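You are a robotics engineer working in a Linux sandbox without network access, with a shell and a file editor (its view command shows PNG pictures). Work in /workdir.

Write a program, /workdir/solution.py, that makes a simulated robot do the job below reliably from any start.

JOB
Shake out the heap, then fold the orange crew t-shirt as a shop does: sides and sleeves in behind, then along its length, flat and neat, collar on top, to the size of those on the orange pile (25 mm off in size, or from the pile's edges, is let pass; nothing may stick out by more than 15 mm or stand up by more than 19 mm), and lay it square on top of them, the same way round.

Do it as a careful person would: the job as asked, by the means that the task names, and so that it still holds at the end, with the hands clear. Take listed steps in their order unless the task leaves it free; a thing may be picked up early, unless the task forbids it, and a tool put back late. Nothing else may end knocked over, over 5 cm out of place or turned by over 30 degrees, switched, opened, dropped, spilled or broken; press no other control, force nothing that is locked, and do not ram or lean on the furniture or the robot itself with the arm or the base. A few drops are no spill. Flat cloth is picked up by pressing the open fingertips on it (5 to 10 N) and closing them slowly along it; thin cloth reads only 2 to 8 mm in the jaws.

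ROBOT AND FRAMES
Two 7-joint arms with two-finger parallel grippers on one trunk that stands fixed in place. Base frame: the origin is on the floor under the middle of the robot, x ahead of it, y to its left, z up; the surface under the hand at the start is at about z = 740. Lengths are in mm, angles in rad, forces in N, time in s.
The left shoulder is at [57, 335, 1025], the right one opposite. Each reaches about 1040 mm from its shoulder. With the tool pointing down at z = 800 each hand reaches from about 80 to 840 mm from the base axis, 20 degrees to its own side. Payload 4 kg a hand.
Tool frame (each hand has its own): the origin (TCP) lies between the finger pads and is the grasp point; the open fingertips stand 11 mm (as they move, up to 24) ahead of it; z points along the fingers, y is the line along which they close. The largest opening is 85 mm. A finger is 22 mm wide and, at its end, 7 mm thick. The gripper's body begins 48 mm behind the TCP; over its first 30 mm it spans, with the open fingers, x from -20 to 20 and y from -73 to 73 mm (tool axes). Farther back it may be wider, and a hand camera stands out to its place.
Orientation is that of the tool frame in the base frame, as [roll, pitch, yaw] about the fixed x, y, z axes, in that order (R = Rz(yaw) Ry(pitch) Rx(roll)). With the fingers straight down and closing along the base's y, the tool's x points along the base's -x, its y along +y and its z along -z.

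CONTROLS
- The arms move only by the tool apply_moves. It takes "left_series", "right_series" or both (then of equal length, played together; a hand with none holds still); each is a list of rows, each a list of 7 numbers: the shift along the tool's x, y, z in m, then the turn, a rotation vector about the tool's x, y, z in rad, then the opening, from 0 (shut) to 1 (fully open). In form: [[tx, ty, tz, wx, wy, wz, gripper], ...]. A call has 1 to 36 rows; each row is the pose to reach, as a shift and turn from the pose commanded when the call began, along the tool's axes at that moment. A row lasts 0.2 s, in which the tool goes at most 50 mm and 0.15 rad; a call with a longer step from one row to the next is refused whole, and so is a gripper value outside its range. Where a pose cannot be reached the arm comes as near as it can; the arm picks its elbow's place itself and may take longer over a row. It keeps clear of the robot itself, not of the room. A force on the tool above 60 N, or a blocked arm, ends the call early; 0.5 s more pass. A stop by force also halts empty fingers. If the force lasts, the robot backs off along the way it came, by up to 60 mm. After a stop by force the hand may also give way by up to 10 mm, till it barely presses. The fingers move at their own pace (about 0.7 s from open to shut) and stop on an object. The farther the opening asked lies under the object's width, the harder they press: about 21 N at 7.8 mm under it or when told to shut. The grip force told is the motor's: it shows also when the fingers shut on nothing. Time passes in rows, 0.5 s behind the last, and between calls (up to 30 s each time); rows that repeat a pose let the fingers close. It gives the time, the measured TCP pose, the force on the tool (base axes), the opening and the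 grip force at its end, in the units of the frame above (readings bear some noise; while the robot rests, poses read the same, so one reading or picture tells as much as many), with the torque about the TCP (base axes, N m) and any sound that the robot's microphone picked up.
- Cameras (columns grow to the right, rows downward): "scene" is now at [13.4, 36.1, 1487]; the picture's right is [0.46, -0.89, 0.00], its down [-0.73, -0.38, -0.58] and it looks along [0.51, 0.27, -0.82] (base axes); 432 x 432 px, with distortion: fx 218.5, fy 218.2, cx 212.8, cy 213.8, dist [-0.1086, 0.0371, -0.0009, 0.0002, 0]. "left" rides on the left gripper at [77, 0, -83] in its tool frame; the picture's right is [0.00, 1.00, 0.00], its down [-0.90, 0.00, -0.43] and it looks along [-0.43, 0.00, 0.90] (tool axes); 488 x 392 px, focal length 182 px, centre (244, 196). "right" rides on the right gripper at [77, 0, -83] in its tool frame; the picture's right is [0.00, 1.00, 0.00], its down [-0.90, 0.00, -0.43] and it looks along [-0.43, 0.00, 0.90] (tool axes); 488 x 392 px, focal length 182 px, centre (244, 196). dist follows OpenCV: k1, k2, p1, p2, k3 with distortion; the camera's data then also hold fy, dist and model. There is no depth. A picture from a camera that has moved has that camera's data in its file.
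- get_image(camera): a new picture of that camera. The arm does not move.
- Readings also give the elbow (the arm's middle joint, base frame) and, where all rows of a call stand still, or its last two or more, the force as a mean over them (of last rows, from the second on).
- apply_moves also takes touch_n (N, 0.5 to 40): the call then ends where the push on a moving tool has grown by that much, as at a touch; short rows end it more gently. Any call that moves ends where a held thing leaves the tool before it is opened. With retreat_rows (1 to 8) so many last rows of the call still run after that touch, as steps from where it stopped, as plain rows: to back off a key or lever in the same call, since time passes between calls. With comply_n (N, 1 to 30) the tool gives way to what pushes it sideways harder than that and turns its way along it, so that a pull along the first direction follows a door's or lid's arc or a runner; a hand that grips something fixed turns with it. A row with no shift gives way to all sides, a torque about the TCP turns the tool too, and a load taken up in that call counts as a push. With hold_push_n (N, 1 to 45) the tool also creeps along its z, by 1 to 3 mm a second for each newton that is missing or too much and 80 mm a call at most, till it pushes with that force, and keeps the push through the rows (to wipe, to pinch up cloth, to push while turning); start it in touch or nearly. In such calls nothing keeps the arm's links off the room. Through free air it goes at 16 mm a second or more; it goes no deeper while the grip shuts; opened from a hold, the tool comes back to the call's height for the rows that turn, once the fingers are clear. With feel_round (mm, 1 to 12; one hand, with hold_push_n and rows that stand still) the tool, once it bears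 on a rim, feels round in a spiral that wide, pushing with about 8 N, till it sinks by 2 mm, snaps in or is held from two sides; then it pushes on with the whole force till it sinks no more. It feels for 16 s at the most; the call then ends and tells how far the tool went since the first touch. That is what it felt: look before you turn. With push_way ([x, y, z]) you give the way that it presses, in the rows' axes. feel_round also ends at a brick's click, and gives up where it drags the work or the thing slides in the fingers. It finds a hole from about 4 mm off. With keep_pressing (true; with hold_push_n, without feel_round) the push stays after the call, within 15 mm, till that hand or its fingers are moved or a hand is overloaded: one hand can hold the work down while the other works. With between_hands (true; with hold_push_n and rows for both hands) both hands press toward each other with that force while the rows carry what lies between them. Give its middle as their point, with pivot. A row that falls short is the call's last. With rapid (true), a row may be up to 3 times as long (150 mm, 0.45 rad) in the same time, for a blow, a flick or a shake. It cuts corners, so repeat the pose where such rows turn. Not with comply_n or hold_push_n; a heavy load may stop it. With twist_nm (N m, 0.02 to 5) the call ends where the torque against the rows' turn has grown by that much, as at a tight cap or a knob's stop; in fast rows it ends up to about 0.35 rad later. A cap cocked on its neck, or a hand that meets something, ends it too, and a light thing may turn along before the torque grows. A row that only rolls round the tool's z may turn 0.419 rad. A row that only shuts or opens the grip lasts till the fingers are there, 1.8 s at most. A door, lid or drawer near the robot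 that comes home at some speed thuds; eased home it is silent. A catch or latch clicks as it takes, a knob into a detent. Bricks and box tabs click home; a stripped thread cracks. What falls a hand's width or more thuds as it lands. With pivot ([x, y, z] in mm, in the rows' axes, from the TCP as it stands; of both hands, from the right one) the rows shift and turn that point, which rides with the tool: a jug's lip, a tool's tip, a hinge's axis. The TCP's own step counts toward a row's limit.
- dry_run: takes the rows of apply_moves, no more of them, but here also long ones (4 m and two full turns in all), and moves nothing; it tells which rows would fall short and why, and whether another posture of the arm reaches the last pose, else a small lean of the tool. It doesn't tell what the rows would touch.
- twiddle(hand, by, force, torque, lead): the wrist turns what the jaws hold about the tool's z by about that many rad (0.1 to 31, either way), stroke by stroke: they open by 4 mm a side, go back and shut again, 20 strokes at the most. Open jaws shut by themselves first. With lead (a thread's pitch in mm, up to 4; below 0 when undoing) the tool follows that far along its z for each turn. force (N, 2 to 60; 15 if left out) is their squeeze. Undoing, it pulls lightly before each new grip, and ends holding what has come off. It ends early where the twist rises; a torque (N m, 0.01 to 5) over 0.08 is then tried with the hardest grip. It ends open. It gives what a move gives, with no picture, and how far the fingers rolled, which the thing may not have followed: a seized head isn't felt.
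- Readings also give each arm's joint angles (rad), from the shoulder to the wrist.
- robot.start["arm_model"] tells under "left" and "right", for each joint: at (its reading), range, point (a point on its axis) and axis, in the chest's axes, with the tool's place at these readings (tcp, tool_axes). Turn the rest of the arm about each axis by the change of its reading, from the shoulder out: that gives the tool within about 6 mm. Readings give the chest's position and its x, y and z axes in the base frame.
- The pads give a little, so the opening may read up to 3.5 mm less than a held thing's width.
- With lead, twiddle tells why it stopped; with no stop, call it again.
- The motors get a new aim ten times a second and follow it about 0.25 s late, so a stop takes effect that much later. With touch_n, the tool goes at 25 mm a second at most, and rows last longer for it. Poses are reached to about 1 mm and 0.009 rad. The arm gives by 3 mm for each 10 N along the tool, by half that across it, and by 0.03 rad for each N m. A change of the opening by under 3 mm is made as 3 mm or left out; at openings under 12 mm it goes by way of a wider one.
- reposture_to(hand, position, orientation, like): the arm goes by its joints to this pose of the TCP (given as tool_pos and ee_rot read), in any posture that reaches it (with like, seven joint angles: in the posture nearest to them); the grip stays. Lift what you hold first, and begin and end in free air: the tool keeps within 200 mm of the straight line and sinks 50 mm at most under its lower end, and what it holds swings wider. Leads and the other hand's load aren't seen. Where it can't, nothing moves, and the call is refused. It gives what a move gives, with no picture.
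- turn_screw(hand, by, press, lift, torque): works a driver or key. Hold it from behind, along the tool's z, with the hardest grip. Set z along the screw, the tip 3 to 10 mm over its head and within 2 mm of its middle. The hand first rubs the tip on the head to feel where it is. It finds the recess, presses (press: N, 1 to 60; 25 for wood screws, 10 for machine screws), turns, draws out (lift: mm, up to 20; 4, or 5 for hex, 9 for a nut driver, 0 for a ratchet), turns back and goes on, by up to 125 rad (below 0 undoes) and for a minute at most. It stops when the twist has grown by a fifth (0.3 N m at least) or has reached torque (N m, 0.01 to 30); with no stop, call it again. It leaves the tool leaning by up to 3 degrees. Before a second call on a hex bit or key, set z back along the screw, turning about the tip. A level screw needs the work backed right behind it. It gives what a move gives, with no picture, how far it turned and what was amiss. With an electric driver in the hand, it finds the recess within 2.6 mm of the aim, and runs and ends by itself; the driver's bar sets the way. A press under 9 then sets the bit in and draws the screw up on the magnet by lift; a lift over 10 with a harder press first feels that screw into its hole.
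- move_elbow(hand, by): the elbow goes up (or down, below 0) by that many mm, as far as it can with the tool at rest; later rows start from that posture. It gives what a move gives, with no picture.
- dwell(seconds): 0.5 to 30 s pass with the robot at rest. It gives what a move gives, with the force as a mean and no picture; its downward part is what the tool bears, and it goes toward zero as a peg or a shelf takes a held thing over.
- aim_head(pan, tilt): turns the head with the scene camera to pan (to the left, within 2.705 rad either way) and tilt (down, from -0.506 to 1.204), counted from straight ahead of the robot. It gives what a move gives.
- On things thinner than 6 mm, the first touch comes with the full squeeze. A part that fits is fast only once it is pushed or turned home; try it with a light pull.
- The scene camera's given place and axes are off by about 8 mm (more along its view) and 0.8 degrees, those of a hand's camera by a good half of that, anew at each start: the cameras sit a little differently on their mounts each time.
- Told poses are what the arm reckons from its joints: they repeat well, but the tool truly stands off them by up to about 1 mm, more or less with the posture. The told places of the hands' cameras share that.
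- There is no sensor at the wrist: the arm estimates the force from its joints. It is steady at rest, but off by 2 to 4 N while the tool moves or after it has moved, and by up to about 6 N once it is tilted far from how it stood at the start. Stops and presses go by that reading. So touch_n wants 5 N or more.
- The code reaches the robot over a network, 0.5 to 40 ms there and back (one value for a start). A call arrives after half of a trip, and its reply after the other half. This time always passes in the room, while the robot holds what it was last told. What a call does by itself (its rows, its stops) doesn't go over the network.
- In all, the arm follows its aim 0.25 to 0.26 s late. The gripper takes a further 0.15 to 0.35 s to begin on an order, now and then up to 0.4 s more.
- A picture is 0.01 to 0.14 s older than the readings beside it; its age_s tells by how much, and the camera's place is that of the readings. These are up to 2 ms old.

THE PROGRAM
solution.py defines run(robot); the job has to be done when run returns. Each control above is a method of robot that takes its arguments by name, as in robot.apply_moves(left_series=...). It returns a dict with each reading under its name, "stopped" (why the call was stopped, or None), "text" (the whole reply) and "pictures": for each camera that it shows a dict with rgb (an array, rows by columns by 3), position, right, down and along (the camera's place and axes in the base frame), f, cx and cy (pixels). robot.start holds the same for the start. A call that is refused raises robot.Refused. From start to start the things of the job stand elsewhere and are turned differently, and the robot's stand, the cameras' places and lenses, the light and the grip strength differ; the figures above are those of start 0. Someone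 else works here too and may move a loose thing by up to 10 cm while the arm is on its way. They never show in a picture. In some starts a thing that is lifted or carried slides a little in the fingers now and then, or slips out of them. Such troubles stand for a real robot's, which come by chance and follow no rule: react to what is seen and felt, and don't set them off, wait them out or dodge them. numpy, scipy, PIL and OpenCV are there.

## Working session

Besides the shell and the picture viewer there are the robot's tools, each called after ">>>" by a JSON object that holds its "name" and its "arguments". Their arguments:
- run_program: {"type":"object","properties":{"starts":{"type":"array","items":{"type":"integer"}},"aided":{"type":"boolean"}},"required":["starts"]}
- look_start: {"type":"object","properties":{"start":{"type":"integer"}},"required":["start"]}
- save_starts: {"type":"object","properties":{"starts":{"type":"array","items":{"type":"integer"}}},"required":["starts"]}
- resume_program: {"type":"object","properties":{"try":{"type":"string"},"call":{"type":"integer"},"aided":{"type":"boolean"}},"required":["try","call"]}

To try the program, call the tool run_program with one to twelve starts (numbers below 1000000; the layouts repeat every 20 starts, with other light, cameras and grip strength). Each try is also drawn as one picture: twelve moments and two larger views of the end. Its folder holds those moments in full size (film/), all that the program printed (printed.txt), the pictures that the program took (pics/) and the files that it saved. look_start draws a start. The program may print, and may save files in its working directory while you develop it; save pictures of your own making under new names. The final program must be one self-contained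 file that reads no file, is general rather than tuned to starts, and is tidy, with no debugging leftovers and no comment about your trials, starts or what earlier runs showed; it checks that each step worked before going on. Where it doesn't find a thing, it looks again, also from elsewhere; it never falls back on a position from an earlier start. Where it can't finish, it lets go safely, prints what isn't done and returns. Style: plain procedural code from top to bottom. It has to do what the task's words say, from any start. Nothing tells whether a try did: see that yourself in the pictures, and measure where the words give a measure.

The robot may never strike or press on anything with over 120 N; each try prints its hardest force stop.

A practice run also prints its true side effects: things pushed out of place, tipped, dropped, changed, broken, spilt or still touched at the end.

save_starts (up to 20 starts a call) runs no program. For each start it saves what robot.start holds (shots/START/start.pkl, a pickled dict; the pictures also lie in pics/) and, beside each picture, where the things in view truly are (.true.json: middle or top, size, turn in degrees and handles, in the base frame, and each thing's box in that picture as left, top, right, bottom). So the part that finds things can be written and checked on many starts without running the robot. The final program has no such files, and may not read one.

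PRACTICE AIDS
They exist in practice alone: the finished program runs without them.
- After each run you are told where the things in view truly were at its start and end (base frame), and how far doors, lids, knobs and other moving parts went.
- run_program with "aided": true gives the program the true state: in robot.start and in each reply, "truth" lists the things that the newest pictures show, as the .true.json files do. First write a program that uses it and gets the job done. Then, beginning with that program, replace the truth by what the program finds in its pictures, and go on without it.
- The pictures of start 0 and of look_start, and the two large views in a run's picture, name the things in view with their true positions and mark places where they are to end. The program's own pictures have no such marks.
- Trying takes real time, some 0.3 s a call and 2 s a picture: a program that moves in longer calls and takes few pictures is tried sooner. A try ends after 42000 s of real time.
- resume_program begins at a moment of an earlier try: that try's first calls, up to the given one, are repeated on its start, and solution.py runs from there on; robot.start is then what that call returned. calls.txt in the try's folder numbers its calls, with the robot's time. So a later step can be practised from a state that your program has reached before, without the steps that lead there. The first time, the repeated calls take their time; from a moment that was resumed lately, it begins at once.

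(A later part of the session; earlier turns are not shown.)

```bash
cd /workdir && cat src/e_steps.py
```

```text
# ---------------------------------------------------------------- handling cloth

LAYER = 2.0
PARKED = {"left": (480, 660, 1150), "right": (420, -340, 1200)}


def camera_over(hand, spot, z, yaw=None, lean=0.42):
    """The pose, with open jaws, that puts the hand's camera at a height over a spot."""
    axes = pointing(azimuth(hand, spot) if yaw is None else yaw, lean)
    return {"at": at_height(spot, z) - axes @ CAMERA_ON_HAND, "axes": axes, "open": JAWS}


def go_and_look(poses):
    """Take empty hands to poses from which to look; where an arm is in its own way, it goes by its joints."""
    try:
        move(poses, {}, speed=650.0)
    except Setback:
        for hand in poses:
            repose(hand, poses[hand])


def picture_from_above(spot):
    """The right hand's picture of what lies at a spot; always taken alike, so that the camera's errors cancel."""
    go_and_look({"left": {**in_air("left", PARKED["left"]), "open": JAWS},
                 "right": camera_over("right", np.minimum(spot - [30, 0], [760, 150]), 1230, 0.0, 0.15)})
    return snap("right")


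def look():
    """Take the empty hands up, and find the shirt with their cameras."""
    poses = {"left": camera_over("left", (345, 380), 1400, 0.0, 0.41), "right": camera_over("right", (400, 60), 1300, 0.7)}
    poses = {hand: poses[hand] for hand in HANDS if not holds(hand)}
    go_and_look(poses)
    pictures = [snap(hand) for hand in poses]
    shirt = {**shirt_in(pictures), "picture": pictures[0]}
    if shirt["area"] > 165000 and not state["head"]:
        adjust_head_camera(shirt)
    for hand in poses:
        untwist(hand)
    return shirt


def pressing(hand, spot, level, axes, width, force):
    """The pose in which fingertips that have just been set down at a level press with about a force."""
    excess = state["reply"][hand + "_wrist_force"][2] - force
    return tips_on(spot, max(level + np.clip(excess / 3.3, -3.0, 10.0), TABLE + 1.0) - 1.0, axes, width)


def press_and_shut(spots, axes, width, layers, force):
    """Set the open fingertips on the cloth, close them along it and lift a little."""
    level = TABLE + LAYER * layers - 2.5
    above = {hand: {**tips_on(spots[hand], level + 70, axes[hand], width), "open": width} for hand in spots}
    above.update({hand: in_air(hand, PARKED[hand]) for hand in HANDS if hand not in spots and not holds(hand)})
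    move(above, {}, {**{hand: tips_on(spots[hand], level, axes[hand], width) for hand in spots}, "speed": 200.0}, speed=650.0)
    down = {hand: pressing(hand, spots[hand], level, axes[hand], width / 2, force)["at"] for hand in spots}
    move({hand: {"at": down[hand] - 3 * np.cross(axes[hand][:, 1], UP), "open": 0.6 * width} for hand in spots},
         {hand: {"at": down[hand], "open": 0.0} for hand in spots})
    move({"rows": 3}, shifted(spots, 25 * UP))


def pinch(spots, axes, inward, width, layers=2, force=8.0, tilt=0.0, thickness=(1.0, JAWS)):
    """Pinch the cloth at a spot for each hand, till it has a thickness in the jaws.

    With too little a hand tries again harder and farther in, with too much more lightly.
    With a tilt, the outer finger stands lower than the inner one, and scoops up the edge.
    """
    closing = {hand: axes[hand][:, 1] * np.sign(axes[hand][:2, 1] @ (inward - spots[hand])) for hand in spots}
    axes = {hand: rotation(tilt * np.cross(closing[hand], UP)) @ axes[hand] for hand in spots}
    wanting, effort = list(spots), 0
    for attempt in range(5):
        again = {hand: spots[hand] + 8 * max(effort, 0) * unit(inward - spots[hand]) for hand in wanting}
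        log("pinch", again, width, effort)  # DEV
        press_and_shut(again, axes, min(width * 1.22 ** max(effort, 0), JAWS), layers, force + 2 * effort)
        got = {hand: state["reply"][hand + "_gripper_width"] for hand in spots}
        wanting = [hand for hand in spots if not thickness[0] < got[hand] < thickness[1]]
        if not wanting or attempt >= 2 and all(holds(hand) for hand in spots) or attempt == 4:
            break
        if any(holds(hand) for hand in wanting):
            spread_out(wanting, TABLE + LAYER * layers, width, 40)
        effort += 1 if got[wanting[0]] <= thickness[0] else -1
    if not all(holds(hand) for hand in spots):
        let_go(list(spots))
        raise Setback("the fingers closed on nothing")


def let_go(hands, away=(0.0, 0.0), width=40.0):
    """Open the jaws where they are, and take them up clear of the cloth."""
    move({hand: {"open": width} for hand in hands}, shifted(hands, at_height(away, 4)), shifted(hands, at_height(away, 100)), speed=300.0)


def spread_out(hands, level, width=52.0, rise=100):
    """Let go by opening the fingertips while they press, which draws the pinched cloth flat again."""
    spots = {hand: fingertips(hand)[:2] for hand in hands}
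    move({hand: tips_on(spots[hand], level, state[hand]["axes"]) for hand in hands}, speed=150.0)
    down = {hand: pressing(hand, spots[hand], level, state[hand]["axes"], width / 2, 6.0) for hand in hands}
    move(down, {hand: {"open": width} for hand in hands}, {hand: {"at": down[hand]["at"] + rise * UP} for hand in hands}, speed=300.0)


def shake(hands, times):
    carry(hands, *[shifted(hands, -110 * UP), shifted(hands, 0 * UP)] * times, {"rows": 2}, speed=600.0)


def abreast(middle, z, span, bearing):
    """Both hands in the air, span apart, across a bearing."""
    poses = {hand: in_air(hand, at_height(middle + SIDE[hand] * span / 2 * heading(bearing + np.pi / 2), z + 20), bearing + state["yaws"][hand])
             for hand in HANDS}
    return {hand: {**pose, "at": pose["at"] - 20 * UP - tips_ahead(5) * pose["axes"][:, 2]} for hand, pose in poses.items()}


def fingertips(hand):
    return state[hand]["at"] + tips_ahead(5) * state[hand]["axes"][:, 2]


def hands_apart():
    return distance(fingertips("left"), fingertips("right"))


# ---------------------------------------------------------------- shaking out

HANGING_HEIGHT = 1545.0
# For each hand: where it lets the shirt hang, the way it then draws it, and where the other hand waits.
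DRAWING = {"left": ((590, 100), 1.6, (480, -260)), "right": ((450, 255), -0.42, (520, 640))}


def take_lowest_point(hand):
    """Hang and shake the shirt from one hand, trail it onto the table, and pinch its end with the other.

    Gives the length of cloth between the hands.
    """
    other = OTHER[hand]
    spot, bearing, aside = DRAWING[hand]
    spot, way = np.array(spot, float), heading(bearing)
    legs = [shifted([hand], 80 * UP), {hand: in_air(hand, at_height(spot, 1150)), other: in_air(other, at_height(aside, 1080))}]
    if holds(other):
        legs += [{other: {"open": JAWS}}]
    carry([hand], *legs, {hand: in_air(hand, at_height(spot, HANGING_HEIGHT))}, speed=600.0)
    for arm in HANDS:
        untwist(arm)
    shake([hand], 2)
    picture = snap("scene")
    across = heading(angle_of(spot - picture["position"][:2]) + np.pi / 2)
    length = np.clip(HANGING_HEIGHT - hanging_in(picture, state[hand]["at"], across)["outline"][:, 1].min(), 380, 740)
    log("hang", hand, length)  # DEV
    for again in (False, True):
        trail = [{hand: in_air(hand, at_height(spot + gone * way, TABLE + length - sunk))} for gone, sunk in ((50, 5), (200, 80), (420, 175))]
        trail[-1][other] = camera_over(other, spot + 185 * way - 110 * heading(azimuth(other, spot)), 1140)
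        back = [{other: in_air(other, at_height(aside, 1080))}, {hand: in_air(hand, at_height(spot, TABLE + length + 150)), "rows": 7}]
        carry([hand], *back * again, *trail, {}, speed=400.0)
        tip = tip_of(shirt_in([snap(other)])["outline"], -way, 18)
        trailing = distance(tip, fingertips(hand)[:2])
        length = fingertips(hand)[2] - TABLE + 0.65 * trailing
        log("trail", trailing, length)  # DEV
        if trailing > 130:
            break
        length -= 70
    if not within_reach(other, tip) or trailing < 100:
        raise Setback("the end of the shirt is out of reach")
    axes = table_axes(other, tip, bearing)
    if other == "left":  # turned about, so that its wrist has room to turn with the shirt later
        move({other: {"axes": pointing(1.2)}}, speed=650.0)
        axes = table_axes(other, tip, bearing - 0.25) @ rotation(np.pi * UP)
    state["yaws"][other] = np.pi / 2 if other == "left" else 0.0
    pinch({other: tip}, {other: axes}, tip + 100 * way, 50.0)
    return length


def raise_between(slack, taut):
    """Lift the shirt between both hands, stretch it from a slack span till it pulls, and shake it.

    Gives the span, and how far the shirt hangs down.
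    """
    middle, z = np.array([540.0, 340.0]), 1430.0
    carry(HANDS, shifted(HANDS, 70 * UP), abreast(middle, 1130, min(slack, hands_apart() + 100), 0.0),
          abreast(middle, z, slack, 0.0), {}, speed=550.0)
    pulled = send(waypoints([abreast(middle, z, taut, 0.0)], 50.0), touch_n=6.0)
    span = hands_apart() - 14 * bool(pulled)
    log("span", slack, taut, span)  # DEV
    wide, low = abreast(middle, z, span, 0.0), abreast(middle, z - 110, span, 0.0)
    carry(HANDS, wide, low, wide, low, wide, {"rows": 2}, speed=600.0)
    return span, z - hanging_in(snap("scene"), at_height(middle, z), np.array([0.0, 1.0]))["outline"][:, 1].min()


def lay_down(span, depth):
    """Lower the hanging shirt till it touches and draw it out flat, turning so that its collar comes near.

    The left hand lets go; the right one holds on, just above the pile's height.
    """
    anchor, reach = np.array([376.0, 595.0]), min(depth, 430)
    course = [(-50, depth + 35, -0.2), (-35, depth - 10, -0.24), (55, depth - 40, -0.43),
              (0.5 * reach, 0.55 * depth, -0.66), (reach - 110, 125, -0.68), (reach, 62, -0.68)]
    legs = [abreast(anchor + gone * heading(bearing) - 138 * heading(bearing + np.pi / 2), TABLE + height, span, bearing)
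            for gone, height, bearing in course]
    corner = legs[-1]["left"]["at"][:2] + tips_ahead(5) * legs[-1]["left"]["axes"][:2, 2]
    legs[-1]["left"] = tips_on(corner, TABLE + 25, table_axes("left", corner, state["yaws"]["left"] - 0.68))
    carry(HANDS, {**legs[0], "rows": 7}, {"rows": 2})
    peek("lay")  # DEV
    carry(HANDS, *legs[1:-1], {**legs[-1], "speed": 250.0}, speed=350.0)
    spread_out(["left"], TABLE + 5)


def lay_from_far_ends(hand):
    """From a hold at any point, find far ends of the shirt by hanging it, and lay it out between two of them."""
    for _ in range(3):
        length = take_lowest_point(hand)
        hand = OTHER[hand]
        if length > 560:
            break
    span, depth = raise_between(min(length - 60, 650), min(length + 110, 720))
    log("depth", depth)  # DEV
    lay_down(span, np.clip(depth, 300, 620))


def take_with(hand, spot, inward):
    other = OTHER[hand]
    move({other: in_air(other, PARKED[other]), hand: in_air(hand, at_height(spot, 1000))}, speed=650.0)
    pinch({hand: spot}, {hand: table_axes(hand, spot, angle_of(spot - inward))}, inward, 50.0, layers=3)
    state["yaws"][hand] = 0.0


def take_anywhere(shirt, bearing=None):
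    """Pinch the outline where it lies toward a bearing, or else where it sticks out farthest."""
    rim = np.array([point for point in shirt["outline"] if any(within_reach(hand, point) for hand in HANDS)])
    if not len(rim):
        raise Setback("the shirt is out of reach")
    rays = rim - shirt["middle"]
    lengths = np.linalg.norm(rays, axis=1)
    best = np.argmax(lengths if bearing is None else rays @ heading(bearing) / lengths)
    spot = tip_of(rim[np.linalg.norm(rim - rim[best], axis=1) < 60], unit(rays[best]), 20)
    take_with("right" if distance(spot, SHOULDER["right"][:2]) < 880 else "left", spot, shirt["middle"])


def lies_on_diagonal(shirt, fit):
    """Whether the shirt lies flat and face down, but for one corner of the hem that is folded over its back."""
    if fit["score"] < 850 or fit["ink"] > 300 or abs(wrapped(fit["angle"] - np.pi / 2 - 0.08)) > 0.25 or not holds("right"):
        return False
    local, levels = unplaced(fit, shirt["outline"]), np.linspace(70, 400, 23)
    crease = edge_line(local, -1, (120, 380))
    crooked = np.std(edges_across(local, -1, levels) - np.polyval(edge_line(local, -1, (70, 400)), levels))
    log("crease", crease, np.polyval(crease, 247), crooked, unplaced(fit, fingertips("right")[:2]))  # DEV
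    return abs(np.polyval(crease, 247)) < 45 and abs(crease[0] + 1.0) < 0.27 and crooked < 8.5


def shake_out():
    """Open the shirt out until it lies on its diagonal; gives it and the pattern's place."""
    while True:
        held = [hand for hand in HANDS if holds(hand)]
        if held:
            lay_from_far_ends(held[0])
        shirt = look()
        fit = fit_pattern(shirt)
        log_fit(fit, shirt)  # DEV
        if lies_on_diagonal(shirt, fit) or held and MOCK:
            return shirt, fit
        check_time()
        if not holds("right"):
            state["tries"] += 1
            take_anywhere(shirt, None if shirt["area"] < 100000 else np.pi + 0.9 * (-1) ** state["tries"])
```

```bash
cd /workdir && cat src/f_fold.py
```

```text
# ---------------------------------------------------------------- folding

SIDE_LEVELS = np.linspace(20, 615, 44)  # the levels above the hem at which the sides' creases are checked


def arch(first, target, start, end, height, rise=400.0):
    """Poses along an arch on which a flap hangs without pulling, turning from one orientation to another."""
    (tilt, yaw), (last_tilt, last_yaw) = tilt_and_yaw(start), tilt_and_yaw(end)
    return [tips_on(first + share * (target - first), TABLE + height + min(0.42 * distance(target, first) * np.sin(np.pi * share), rise),
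                    rotation(tilt + share * (last_tilt - tilt)) @ pointing(yaw + share * wrapped(last_yaw - yaw)))
            for share in np.linspace(0.125, 1, 8)]


def swing_over(arches):
    """Carry what the hands hold along an arch for each, slowing down at the end."""
    legs = [dict(zip(arches, poses)) for poses in zip(*arches.values())]
    carry(list(arches), *legs[:-1], {**legs[-1], "speed": 200.0}, {}, speed=450.0)


def fold_over(anchor, crease, outward, grips, slack, ending, layers):
    """Carry what the hands hold over a crease's places in an anchored frame, till the cloth folds there, and let go.

    grips are the places where the held cloth would lie flat, slack is what the bend takes up on the way
    of each hand, and ending gives the last orientation of a hand that has to turn with the cloth.
    The middle of a side's crease is drawn in when it is taut and bulges when it is slack, which the right hand evens out.
    """
    start, out = {hand: state[hand]["axes"] for hand in HANDS}, turned(outward, anchor["angle"])
    ends = placed(follow(anchor, snap("scene")), crease[[0, len(crease) // 2, -1]])
    along, half = unit(ends[2] - ends[0]), distance(ends[0], ends[2]) / 2
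    targets = {hand: mirrored(grips[hand], line) + slack[hand] * out for hand, line in zip(HANDS, (ends[:2], ends[1:]))}
    way_back, first = {hand: [] for hand in HANDS}, 0
    for _ in range(4):
        arches = {hand: arch(grips[hand], targets[hand], start[hand], ending.get(hand, table_axes(hand, targets[hand], None, 0.55)),
                             LAYER * layers + 12) for hand in HANDS}
        swing_over({hand: way_back[hand] + arches[hand][first:] for hand in HANDS})
        picture = snap("scene")
        frame = follow(anchor, picture)
        gaps = edge_gaps(picture, placed(frame, crease), np.tile(out, (len(crease), 1)), TABLE + 1.6 * layers, 70)
        bow = bow_of(gaps)
        short = {hand: np.polyval(bow, np.clip((targets[hand] - ends[1]) @ along / half, -0.85, 0.85)) for hand in HANDS}
        waist = bow[0]
        log("short", short, waist, gaps[::3])  # DEV
        overdrawn = min(short.values()) < -11 or waist > 11
        if max(short.values()) < 8 and waist > -12 and not overdrawn:
            break
        for hand in HANDS:
            targets[hand] = targets[hand] - np.clip(1.9 * short[hand], -80, 80) * out
        targets["right"] -= np.clip(2.5 * waist, -30, 50) * (abs(waist) > 8) * along
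        first = 3 if overdrawn else 6
        way_back = {hand: arches[hand][-2:first - 2:-1] for hand in HANDS}
    move(shifted(HANDS, -7 * UP), speed=150.0)
    let_go(HANDS, -38 * out, 24.0)
    return frame


def held_places():
    return {hand: fingertips(hand)[:2] for hand in HANDS}


def pinch_flap(fit, corner, sleeve):
    """Pinch the folded corner of the hem alone; gives how far from the corner that worked.

    With too little in the jaws the hand tries harder. Where the sleeve's edge follows a short pull,
    the cloth beneath is caught too, so the hand lays it back and goes on along the side's edge.
    """
    def sleeve_gaps():
        return edge_gaps(snap("scene"), placed(fit, sleeve["rim"]), turned(sleeve["normals"], fit["angle"]), TABLE + 5, 44)

    back, effort, pull = 0, 0, at_height(turned([-22, -26], fit["angle"]), 20)
    for _ in range(6):
        spot, before = placed(fit, corner - [back, 0] - 5.6 * effort), np.nan_to_num(sleeve_gaps())
        log("pinch", spot, back, effort)  # DEV
        press_and_shut({"left": spot}, {"left": table_axes("left", spot, 1.5)}, 25.0 * 1.22 ** effort, 5.1, 2.0 + 2 * effort)
        enough = state["reply"]["left_gripper_width"] > 1.7
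        if enough:
            move(shifted(["left"], pull), {})
            drawn = before - sleeve_gaps()
            log("drawn", state["reply"]["left_gripper_width"], before[::2], drawn[::2])  # DEV
            if holds("left") and np.sum(drawn > 8) <= np.sum(drawn < 8):
                return back
            move(shifted(["left"], -pull))
        if holds("left"):
            spread_out(["left"], TABLE + LAYER * 5.1, 25.0, 40)
            back = (back + 24) % 72
        effort = 0 if enough else min(effort + 1, 2)
    raise Setback("the folded corner could not be pinched alone")


def open_flap(shirt, fit):
    """Turn the folded corner of the hem out, so that the shirt lies open; the left hand keeps it.

    The corner is found by the hem's stitching and the shadow of the side's edge.
    """
    stitch = 208 + faint_line(shirt["picture"], fit, np.array([208, 430]), np.array([0, -150]), [1, 0], 33, [(-7, 0.5), (0, -1), (7, 0.5)])
    edge = 480 + faint_line(shirt["picture"], fit, np.array([180, 480]), np.array([-110, 0]), [0, 1], 48, [(-4, 1), (3, -1)])
    log("flap", stitch, edge)  # DEV
    back = pinch_flap(fit, np.array([stitch - 3, edge - 17]), anchored(fit, shirt, [1, 1.2], 925))
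    target = placed(fit, [-168, 30 + back])
    swing_over({"left": arch(held_places()["left"], target, state["left"]["axes"], table_axes("left", target), 42)})
    anchor = anchored(fit, shirt, [1, 0.55], 262)
    if follow(anchor, snap("scene"))["in place"] < 0.35 and not MOCK:
        raise Setback("the shirt did not open flat")
    return {**anchor, "held corner": [-212, 20 + back]}


def strip_width(up):
    """How wide the shirt is folded: narrower toward the hem, which is to lie hidden and where the sides are to meet."""
    return state["pile"]["size"][1] + np.interp(up, [0, 320, 620], [-52, 3, 4])


def fold_right_side(frame):
    """Fold the side whose sleeve and corner the hands hold onto the back.

    A hand that stands far out holds the sleeve's end, low down. Nearer in it holds the sleeve's top,
    and the loose end rolls into the fold and swells it, so that the fold is tucked in farther there.
    """
    across, up = unplaced(frame, held_places()["right"])
    loose = np.interp(across, [-266, -254], [0, 1])
    sleeve = [across, 497 + loose * (up - 509)]
    crease = np.c_[loose * np.interp(SIDE_LEVELS, [150, 480], [0, 10]) - strip_width(SIDE_LEVELS) / 2, SIDE_LEVELS]
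    log("sleeve", across, up, sleeve)  # DEV
    return fold_over(frame, crease, [-1, 0], {"left": placed(frame, frame["held corner"]), "right": placed(frame, sleeve)},
                     {"left": 34, "right": 38}, {"right": pointing(1.1, 0.55, 1.25)}, 5)


def fold_left_side(frame):
    """Fold the other side onto the back, so that the strip is as wide as the pile."""
    shirt = look()
    fit = settle(frame, *resample(shirt["outline"], 4))
    log_fit(fit, shirt)  # DEV
    edges = edges_across(unplaced(fit, shirt["outline"]), -1, SIDE_LEVELS)
    middles = edges + strip_width(SIDE_LEVELS) / 2
    fit["seam"] = -np.median(edges[1:4])  # how far from the new crease the two sides will meet at the hem
    middle, at_hem = np.percentile(middles[SIDE_LEVELS > 320], 25), np.median(middles[1:4])
    middles = np.interp(SIDE_LEVELS, [0, 320], [np.clip(middle, at_hem - 25, at_hem), middle])
    crease = np.c_[middles + strip_width(SIDE_LEVELS) / 2, SIDE_LEVELS]
    points = {"right": best_spot(shirt, fit, "right", [1, 0.5], 16), "left": best_spot(shirt, fit, "left", [1, -1], 16)}
    log("side", points, (edges + strip_width(SIDE_LEVELS) / 2)[::3], middle, at_hem)  # DEV
    if abs(middle) > 70 or points["left"][0] - crease[0, 0] < 40 or points["right"][0] - crease[-1, 0] < 90:
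        raise Setback("the shirt does not lie with one side folded and the other out")
    spots = {hand: placed(fit, points[hand]) for hand in HANDS}
    pinch(spots, {hand: table_axes(hand, spots[hand], None, lean) for hand, lean in zip(HANDS, (0.58, 0.86))}, placed(fit, [0, 300]), 38.0)
    return fold_over(anchored(fit, shirt, [-1, 0], -60), crease, [1, 0], held_places(), {"left": 10, "right": 48},
                     {"right": pointing(-0.5, 0.35, 1.1)}, 6)


def strip_in(shirt, fit, length):
    """The pattern's frame, set on the middle of the upper part of a shirt folded to about a length, and the outline in it."""
    local = unplaced(fit, shirt["outline"])
    low, high = local[:, 1].min(), local[:, 1].max()
    sides = [edges_across(local, side, np.linspace(max(low + 30, high - 330), high - 65, 12)) for side in (-1, 1)]
    log("strip", [edges_across(local, side, np.linspace(low + 40, high - 65, 7)) for side in (-1, 1)], low, high)  # DEV
    if abs(high - low - length) > 85 or abs(np.median(sides[1] - sides[0]) - state["pile"]["size"][1]) > 70:
        raise Setback("a fold did not give the size that it should")
    frame = {"origin": placed(fit, [np.median(np.mean(sides, axis=0)), 0]), "angle": fit["angle"]}
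    return frame, unplaced(frame, shirt["outline"])


def fold_length(frame):
    """Fold the hem up over the back, held where the two sides meet so that they cannot fall open.

    The hem is lifted and laid again till the packet is as long as the pile.
    """
    shirt, seam, length = look(), frame["seam"], state["pile"]["size"][0] - 6
    if np.ptp(unplaced(frame, shirt["outline"])[:, 1]) < length + 45:
        return frame
    frame, local = strip_in(shirt, frame, LENGTH)
    hem, bearing = np.median(local[local[:, 1] < local[:, 1].min() + 45, 1]), frame["angle"] - np.pi / 2
    level = local[:, 1].max() - length
    sides = [np.polyval(edge_line(local, side, (hem + 35, hem + 115)), hem + 19) for side in (-1, 1)]
    across = np.clip(sides[1] - seam, np.mean(sides) - 20, np.mean(sides) + 20)
    spot = placed(frame, [across, edge_at(local, across, -1) + 20])
    log("hem", hem, sides, level, seam, across)  # DEV
    pinch({"left": spot}, {"left": table_axes("left", spot, bearing)}, placed(frame, [across, 130]), 74.0,
          layers=3, force=10.0, thickness=(2.8, JAWS))
    anchor, crease = anchored(frame, shirt, [0, 1], level + 90), np.linspace([100, level], [-100, level], 30)
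    slack = np.clip(25 + 11 * state["reply"]["left_gripper_width"], 60, 110)
    target = np.array([across - np.mean(sides), 2 * level - unplaced(frame, held_places()["left"])[1] - slack])
    start, way_back, first = state["left"]["axes"], [], 0
    for _ in range(4):
        poses = arch(spot, placed(frame, target), start, pointing(bearing, 0.52, bearing - 2.1), 36, 140)
        swing_over({"left": way_back + poses[first:]})
        picture = snap("scene")
        frame = follow(anchor, picture)
        gaps = edge_gaps(picture, placed(frame, crease), np.tile(heading(bearing), (len(crease), 1)), TABLE + 19, 90)
        short = np.nanmedian(gaps) if np.isfinite(gaps).sum() > 3 else 0.0
        log("short", short, target, slack, gaps[::3])  # DEV
        if -10 < short < 11:
            break
        target[1] += np.clip(1.8 * short, -70, 90)
        first = 3 if short < 0 else 5
        way_back = poses[-2:first - 2:-1]
    move(shifted(["left"], -7 * UP), speed=150.0)
    let_go(["left"], -38 * heading(bearing), 30.0)
    return frame


def at_fold(hand, bearing, pitch=0.0):
    """A hand that leans in from the packet's side, closes across its fold, and is pitched toward a bearing."""
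    return rotation(at_height(pitch * heading(bearing - np.pi / 2), 0)) @ pointing(bearing - SIDE[hand] * 1.52, 0.62)


def holding(grip, middle, z, bearing, slope=0.0):
    """Both hands at the packet's fold, to either side of a point; the packet runs down from it, sloping toward a bearing."""
    toward_collar = at_height(np.sin(slope) * heading(bearing), -np.cos(slope))
    offset = at_height(grip["half"] * heading(bearing + np.pi / 2), 0) + grip["stagger"] * toward_collar
    choices = []
    for pitch in np.arange(0, 1.55, 0.04):
        axes = {hand: at_fold(hand, bearing, pitch) for hand in HANDS}
        poses = {hand: {"at": at_height(middle, z) + SIDE[hand] * offset - tips_ahead(5) * axes[hand][:, 2], "axes": axes[hand]} for hand in HANDS}
        strain = sum(max(abs(wrist_span(hand, *poses[hand].values()) - 510) - 180, 0) for hand in HANDS)
        choices.append((strain + 20 * abs(pitch - 0.47 * slope), poses))
    return min(choices, key=lambda choice: choice[0])[1]


def pile_sides(picture):
    """How far the cloth shows beyond the left and the right side of the pile's far half, to the head's camera."""
    pile = state["pile"]
    rims = [np.linspace([30, side * pile["size"][1] / 2], [110, side * pile["size"][1] / 2], 11) for side in (1, -1)]
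    gaps = [edge_gaps(picture, placed(pile, rim), turned(np.sign(rim) * [0, 1], pile["angle"]), pile["top"], 70) for rim in rims]
    log("pile sides", gaps)  # DEV
    return np.array([np.nanmedian(side) if np.isfinite(side).sum() > 3 else np.nan for side in gaps])


def drift_on_pile(bare, width):
    """How far to the left of the pile's middle the far half of a packet of some width lies, going by the sides that show.

    The camera looks from the left, so the pile hides a little overhang there, and the packet's height feigns some on the right.
    """
    pile, picture = state["pile"], snap("scene")
    beyond, half = pile_sides(picture) - bare, pile["size"][1] / 2
    aside = unplaced(pile, picture["position"][:2])[1]
    overhangs = beyond + [0.067 * max(aside - half, 0), -0.022 * (aside + half)]
    weights = np.nan_to_num(np.clip(beyond / 4, 0.05, 1))
    log("drift", beyond, overhangs, width, aside)  # DEV
    return weights @ np.nan_to_num((overhangs + half - width / 2) * [1, -1]) / max(weights.sum(), 0.1)


def lay_on_pile(grip, length, width):
    """Lay the hanging packet on the pile, collar first, and draw it into place; where it lies askew, lift it and lay it again."""
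    pile, bare = state["pile"], pile_sides(snap("scene"))
    far, near = length / 2 + 18, -length / 2 + 28
    drag = np.clip(1035 - distance(placed(pile, [far, grip["half"]]), SHOULDER["left"][:2]), 0, 65)
    log("drag", drag)  # DEV
    course = [(far + drag, length + 25, 0.0), (far + drag, length - 10, 0.0), (far + drag - 40, length - 40, 0.1),
              (far + 0.8 * drag - 120, length - 115, 0.4), (near + 0.5 * drag + 120, 135, 0.9), (near + 0.3 * drag + 40, 60, 1.3), (near, 22, 1.5)]
    way_back = []
    for enough in (10, 13, 16):
        legs = [holding(grip, placed(pile, [along, 0]), pile["top"] + height, pile["angle"], slope) for along, height, slope in course]
        carry(HANDS, *way_back, legs[0], {"rows": 2}, speed=250.0)
        carry(HANDS, *legs[1:], {}, speed=250.0)
        drift = drift_on_pile(bare, width)
        log("askew", drift, grip)  # DEV
        if abs(drift) < enough:
            break
        grip["stagger"] += np.clip(drift, -40, 40) * grip["half"] / 230
        way_back = legs[-2:1:-1]
    let_go(HANDS, -48 * heading(pile["angle"]), 30.0)
    move({"left": in_air("left", (450, 250, 1100))}, speed=650.0)


def lift_onto_pile(frame):
    """Lift the packet by its fold, and lay it on the pile with its front up and its collar away."""
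    find_pile(state["pile"]["origin"])
    packet, pile = shirt_in([picture_from_above(placed(frame, [0, 490]))], TABLE + 16), state["pile"]
    frame, local = strip_in(packet, frame, pile["size"][0])
    sides, shoulders = ([edges_across(local, side, local[:, 1].min() + np.array(levels)).mean() for side in (-1, 1)]
                        for levels in ([30, 40], [200, 240, 280]))
    across = {hand: np.mean(sides) + SIDE[hand] * (pile["size"][1] / 2 - VARIANT["hold"]) for hand in HANDS}
    crease = {hand: edge_at(local, across[hand], -1) for hand in HANDS}
    length, half = local[:, 1].max() - (crease["left"] + crease["right"]) / 2, (across["left"] - across["right"]) / 2
    log("packet", sides, shoulders, crease, length)  # DEV
    spots = {hand: placed(frame, [across[hand], crease[hand] + 18]) for hand in HANDS}
    start, bearing = (spots["left"] + spots["right"]) / 2, frame["angle"] - np.pi / 2
    pinch(spots, {hand: at_fold(hand, bearing) for hand in HANDS}, packet["middle"], 64.0, layers=3, tilt=0.16, thickness=(5.0, JAWS))
    drift = np.mean(shoulders) - np.mean(sides) + 7
    grip = {"half": half, "stagger": (crease["left"] - crease["right"]) / 2 + drift * half / 230}
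    way = -(length - 15) * heading(bearing)
    rising = [holding(grip, start + 0.7 * (1 - np.cos(phase)) * way, TABLE + 25 + (length - 15) * np.sin(phase), bearing, phase - 1.57)
              for phase in (0.4, 0.8, 1.2, 1.57)]
    carry(HANDS, *rising, holding(grip, start + 0.5 * way, pile["top"] + length + 25, bearing), speed=350.0)
    lay_on_pile(grip, length, shoulders[1] - shoulders[0])


def bumps_on_pile():
    """The places where the laid shirt stands up from its usual level, and by how much; the highest first."""
    pile = state["pile"]
    pictures = [picture_from_above(pile["origin"] + [0, aside]) for aside in (60, -60)]
    places = placed(pile, np.stack(np.meshgrid(np.arange(-165, 150, 1.5), np.arange(-112, 113, 1.5), indexing="ij"), -1))
    heights = heights_at(pictures, places, pile["top"] + np.arange(-10, 70, 2.0))
    log("heights", np.percentile(heights, [5, 50, 95, 100]))  # DEV
    heights, bumps = heights - np.median(heights), []
    for _ in range(VARIANT["pats"]):
        top = np.unravel_index(heights.argmax(), heights.shape)
        bumps.append((places[top], heights[top]))
        heights[np.linalg.norm(places - places[top], axis=-1) < 42] = 0
    log("bumps", [[*unplaced(pile, place), height] for place, height in bumps])  # DEV
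    return bumps


def pat_flat():
    """Press down with one open finger whatever stands up from the laid shirt; gives the height of the highest bump that is left."""
    pile = state["pile"]
    for enough in VARIANT["enough"]:
        bumps = bumps_on_pile()
        if bumps[0][1] < enough:
            return bumps[0][1]
        legs = []
        for place in [place for place, height in bumps if height > 4]:
            axes = table_axes("right", place)
            between = place + 36 * axes[:2, 1] * np.sign(axes[:2, 1] @ (pile["origin"] - place))
            high, low = ({"right": {**tips_on(between, pile["top"] + z, axes, 65), "open": 65.0}} for z in (62, VARIANT["pat"]))
            legs += [high, {**low, "speed": 130.0}, {}, high]
        move(legs[0], {}, speed=650.0)
        move(*legs[1:], speed=400.0)


def overhang():
    """How far the cloth reaches beyond the pile's near, right, far and left edge."""
    pile = state["pile"]
    found = patches(orange_at([picture_from_above(pile["origin"])], at_height(GRID, pile["top"] + 6)), GRID, 40000)
    local = unplaced(pile, min(found, key=lambda patch: distance(patch["middle"], pile["origin"]))["outline"])
    return np.r_[-local.min(0), local.max(0)] - np.tile(pile["size"] / 2, 2)
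```

```bash
cd /workdir && cat src/g_run.py src/z_dev.py; cat build.sh
```

```text
# ---------------------------------------------------------------- the job

def check_time():
    if state["reply"]["clock"] > TIME_LIMIT:
        raise DeadEnd("the shirt would not lie flat in the time")


def find_pile(spot):
    """Look for the pile near a spot and then elsewhere, till it is seen from straight above."""
    elsewhere = [(480.0, -380.0), (760.0, -380.0), (620.0, -50.0)]
    for _ in range(7):
        found = patches(orange_at([picture_from_above(spot)], at_height(GRID, TABLE + 32)), GRID, 40000)
        if found:
            pile = rectangle_of(min(found, key=lambda patch: patch["middle"][1])["outline"])
            spot, last = pile["origin"], spot
            if distance(spot, last) < 25:
                state["pile"] = {**pile, "top": TABLE + 39}
                log("pile", state["pile"])  # DEV
                return
        elif elsewhere:
            spot = np.array(elsewhere.pop(0))
    raise DeadEnd("the orange pile is not to be seen")


def free_hands(keep_right=False):
    """Set down what the hands hold, and take them up open; the right hand may keep its hold."""
    hands = ["left"] if keep_right and holds("right") else HANDS
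    aloft = [hand for hand in HANDS if holds(hand) and state[hand]["at"][2] > TABLE + 120]
    try:
        if hands == HANDS and len(aloft) == 2:
            span = min(hands_apart(), 500)
            move(abreast(np.array([450.0, 330.0]), 1100, span, 0.0), abreast(np.array([700.0, 330.0]), TABLE + 110, span, 0.0))
        elif hands == HANDS and aloft:
            hand, other = aloft[0], OTHER[aloft[0]]
            move(shifted([other], 60 * UP), {other: in_air(other, at_height(DRAWING[hand][2], 1080)), hand: in_air(hand, [480, 280, 1300])},
                 {hand: in_air(hand, [620, 280, TABLE + 130])})
    except Setback as setback:
        print("Letting go where the hands are, as", setback)
    hands = [hand for hand in hands if holds(hand) or state[hand]["at"][2] < TABLE + 150]
    if hands:
        let_go(hands)


def begin(robot):
    state.update(robot=robot, reply=robot.start, tries=0, head={}, yaws={"left": 0.0, "right": 0.0})
    for hand in HANDS:
        state[hand] = {**measured(hand), "open": JAWS}
    unwound = {hand: azimuth(hand, state[hand]["at"]) - SIDE[hand] * robot.start[hand + "_joint angles"][6] / 2 for hand in HANDS}
    move({hand: {"at": state[hand]["at"] + 60 * UP, "axes": pointing(unwound[hand])} for hand in HANDS},
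         {"left": camera_over("left", (560, 480), 1250), "right": camera_over("right", (590, -250), 1230, 0.0, 0.15)}, speed=650.0)
    note(robot.aim_head(pan=0.3, tilt=0.6))
    find_pile(np.array([620.0, -250.0]))


def persist(step, frame):
    """Run a step that begins with a look; where it is set back, let go and run it once more."""
    try:
        return step(frame)
    except Setback as setback:
        print("Once more, as", setback)
        log("SETBACK", setback)  # DEV
        free_hands()
        return step(frame)


def fold_and_lay():
    """Shake the shirt out, fold it and lay it on the pile, beginning anew whenever it loses its shape."""
    for setbacks in range(12):
        try:
            if setbacks:
                check_time()
                free_hands(keep_right=setbacks % 3 > 0)
            frame = fold_right_side(open_flap(*shake_out()))
            frame = persist(fold_left_side, frame)
            frame = persist(fold_length, frame)
            return persist(lift_onto_pile, frame)
        except Setback as setback:
            print("Beginning anew, as", setback)
            log("SETBACK", setback)  # DEV
    raise DeadEnd("the shirt lost its shape again and again")


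def clear_hands():
    try:
        free_hands()
        go_and_look({hand: {**in_air(hand, PARKED[hand]), "open": JAWS} for hand in HANDS})
    except Setback as setback:
        print("The hands may not be clear:", setback)


def run(robot):
    missing = "the shirt is not folded and laid on the pile"
    try:
        begin(robot)
        fold_and_lay()
        missing = "the shirt on the pile is not flattened and checked"
        state["all"] = True  # DEV
        bump, beyond = pat_flat(), overhang()
        log("END", bump, beyond)  # DEV
        finale()  # DEV
    except (Setback, DeadEnd) as reason:
        print("Not done: %s, as %s." % (missing, reason))
        return clear_hands()
    print("The shirt lies folded on the pile, at most %.0f mm beyond its edges and %.0f mm uneven." % (max(beyond.max(), 0), bump))
    if beyond.max() > 25 or bump > 19:
        print("Not done: it does not lie as square and flat as asked.")


import os, re, time
START = int(re.findall(r"\d+", os.getcwd())[-1])
TIME_LIMIT = float(os.environ.get("TL", 95))
MOCK = "/local/" in os.getcwd()
K = int(os.environ.get("VAR", START)) % 12
VARIANT = dict(enough=(6, 6, 99), pat=6, pats=5, hold=(72, 50)[K % 2])
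T0 = time.time()
LOG = open("log.txt", "w", buffering=1)


def brief(x):
    if isinstance(x, dict):
        return "{" + " ".join("%s=%s" % (k, brief(v)) for k, v in x.items()) + "}"
    if isinstance(x, (np.ndarray, list, tuple)):
        return "[" + ",".join(brief(v) for v in x) + "]"
    return ("%.0f" if abs(x) > 8 else "%.2f") % x if isinstance(x, (float, np.floating)) else str(x)


def log(*a):
    print("%.1f" % state["reply"]["clock"], *[brief(x) for x in a], file=LOG)


def trace(rows, r):
    import inspect
    who = [f.function for f in inspect.stack()[2:8] if f.function not in ("move", "play", "carry", "go_and_look", "<module>")][:2]
    log("  .", "<".join(who), len(next(iter(rows.values()))), *["| %s %s F%s w%.1f lag%.0f q%s" % (h[0], brief(r[h + "_tool_pos"]), np.round(r[h + "_wrist_force"]).astype(int).tolist(), r[h + "_gripper_width"], lag(h, rows[h][-1]), np.round(r[h + "_joint angles"], 1).tolist()) for h in rows], r["stopped"] or "", "t%d" % (time.time() - T0))
    state.setdefault("tape", []).append({h: [(p["at"].tolist(), p["axes"].tolist(), p["open"]) for p in v] for h, v in rows.items()})
    if "/local/" in os.getcwd():
        import json
        json.dump(state["tape"], open("tape.json", "w"))


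def trace_truth(camera, r):
    if camera == "scene":
        import json
        state.setdefault("arms", []).append({k: np.asarray(v).tolist() for k, v in state["reply"].items() if k.endswith(("_elbow", "_tool_pos", "_ee_rot"))})
        json.dump(state["arms"], open("arms.json", "w"))
    t = r.get("truth") or []
    t = t["things"] if isinstance(t, dict) else t
    log("  pic", camera, *[{k: v for k, v in th.items() if k not in ("name", "box")} for th in t if th["name"].startswith("orange") or state.get("all")])


def log_fit(fit, shirt):
    log("FIT", dict(score=fit["score"], origin=fit["origin"], angle=wrapped(fit["angle"]), ink=fit["ink"], face=fit.get("face"), area=shirt["area"] / 1000, neck=share_met(fit, (-85, 85), (600, 700)),
                    sh=[share_met(fit, (s * 85, s * 200), (600, 700)) for s in (-1, 1)], sl=[share_met(fit, (s * 200, s * 400), (380, 700)) for s in (-1, 1)],
                    side=[share_met(fit, (s * 235, s * 260), (30, 370)) for s in (-1, 1)], hem=[share_met(fit, (s * 150, s * 250), (0, 100)) for s in (-1, 1)]))


def peek(tag, both=False):
    log(tag)
    snap("scene")


def profile(tag):
    log(tag)
    state["all"] = tag == "end"
    snap("scene")


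def finale():
    pile = state["pile"]
    go_and_look({"right": camera_over("right", np.minimum(pile["origin"], [600, 0]) + [-60, -300], 1080, 1.0, 0.75)})
    snap("right")


def from_flat(robot):
    begin(robot)
    fit = {"origin": np.array([930.0, 250.0]), "angle": np.pi / 2 + 0.07, "score": 0, "ink": 0}
    shirt = look()
    fit = settle(fit, *resample(shirt["outline"], 4))
    spots = {"left": placed(fit, [-222, 20]), "right": placed(fit, [-330, 520])}
    pinch(spots, {"left": table_axes("left", spots["left"]), "right": table_axes("right", spots["right"], -0.68)}, placed(fit, [0, 300]), 40.0)
    frame = fold_right_side({**anchored(fit, shirt, [1, 0.55], 262), "held corner": [-212, 20]})
    lift_onto_pile(fold_length(fold_left_side(frame)))
    log("END", pat_flat(), overhang())
#!/bin/bash
cd /workdir; cat src/[a-g]_*.py src/z_dev.py > solution.py
```

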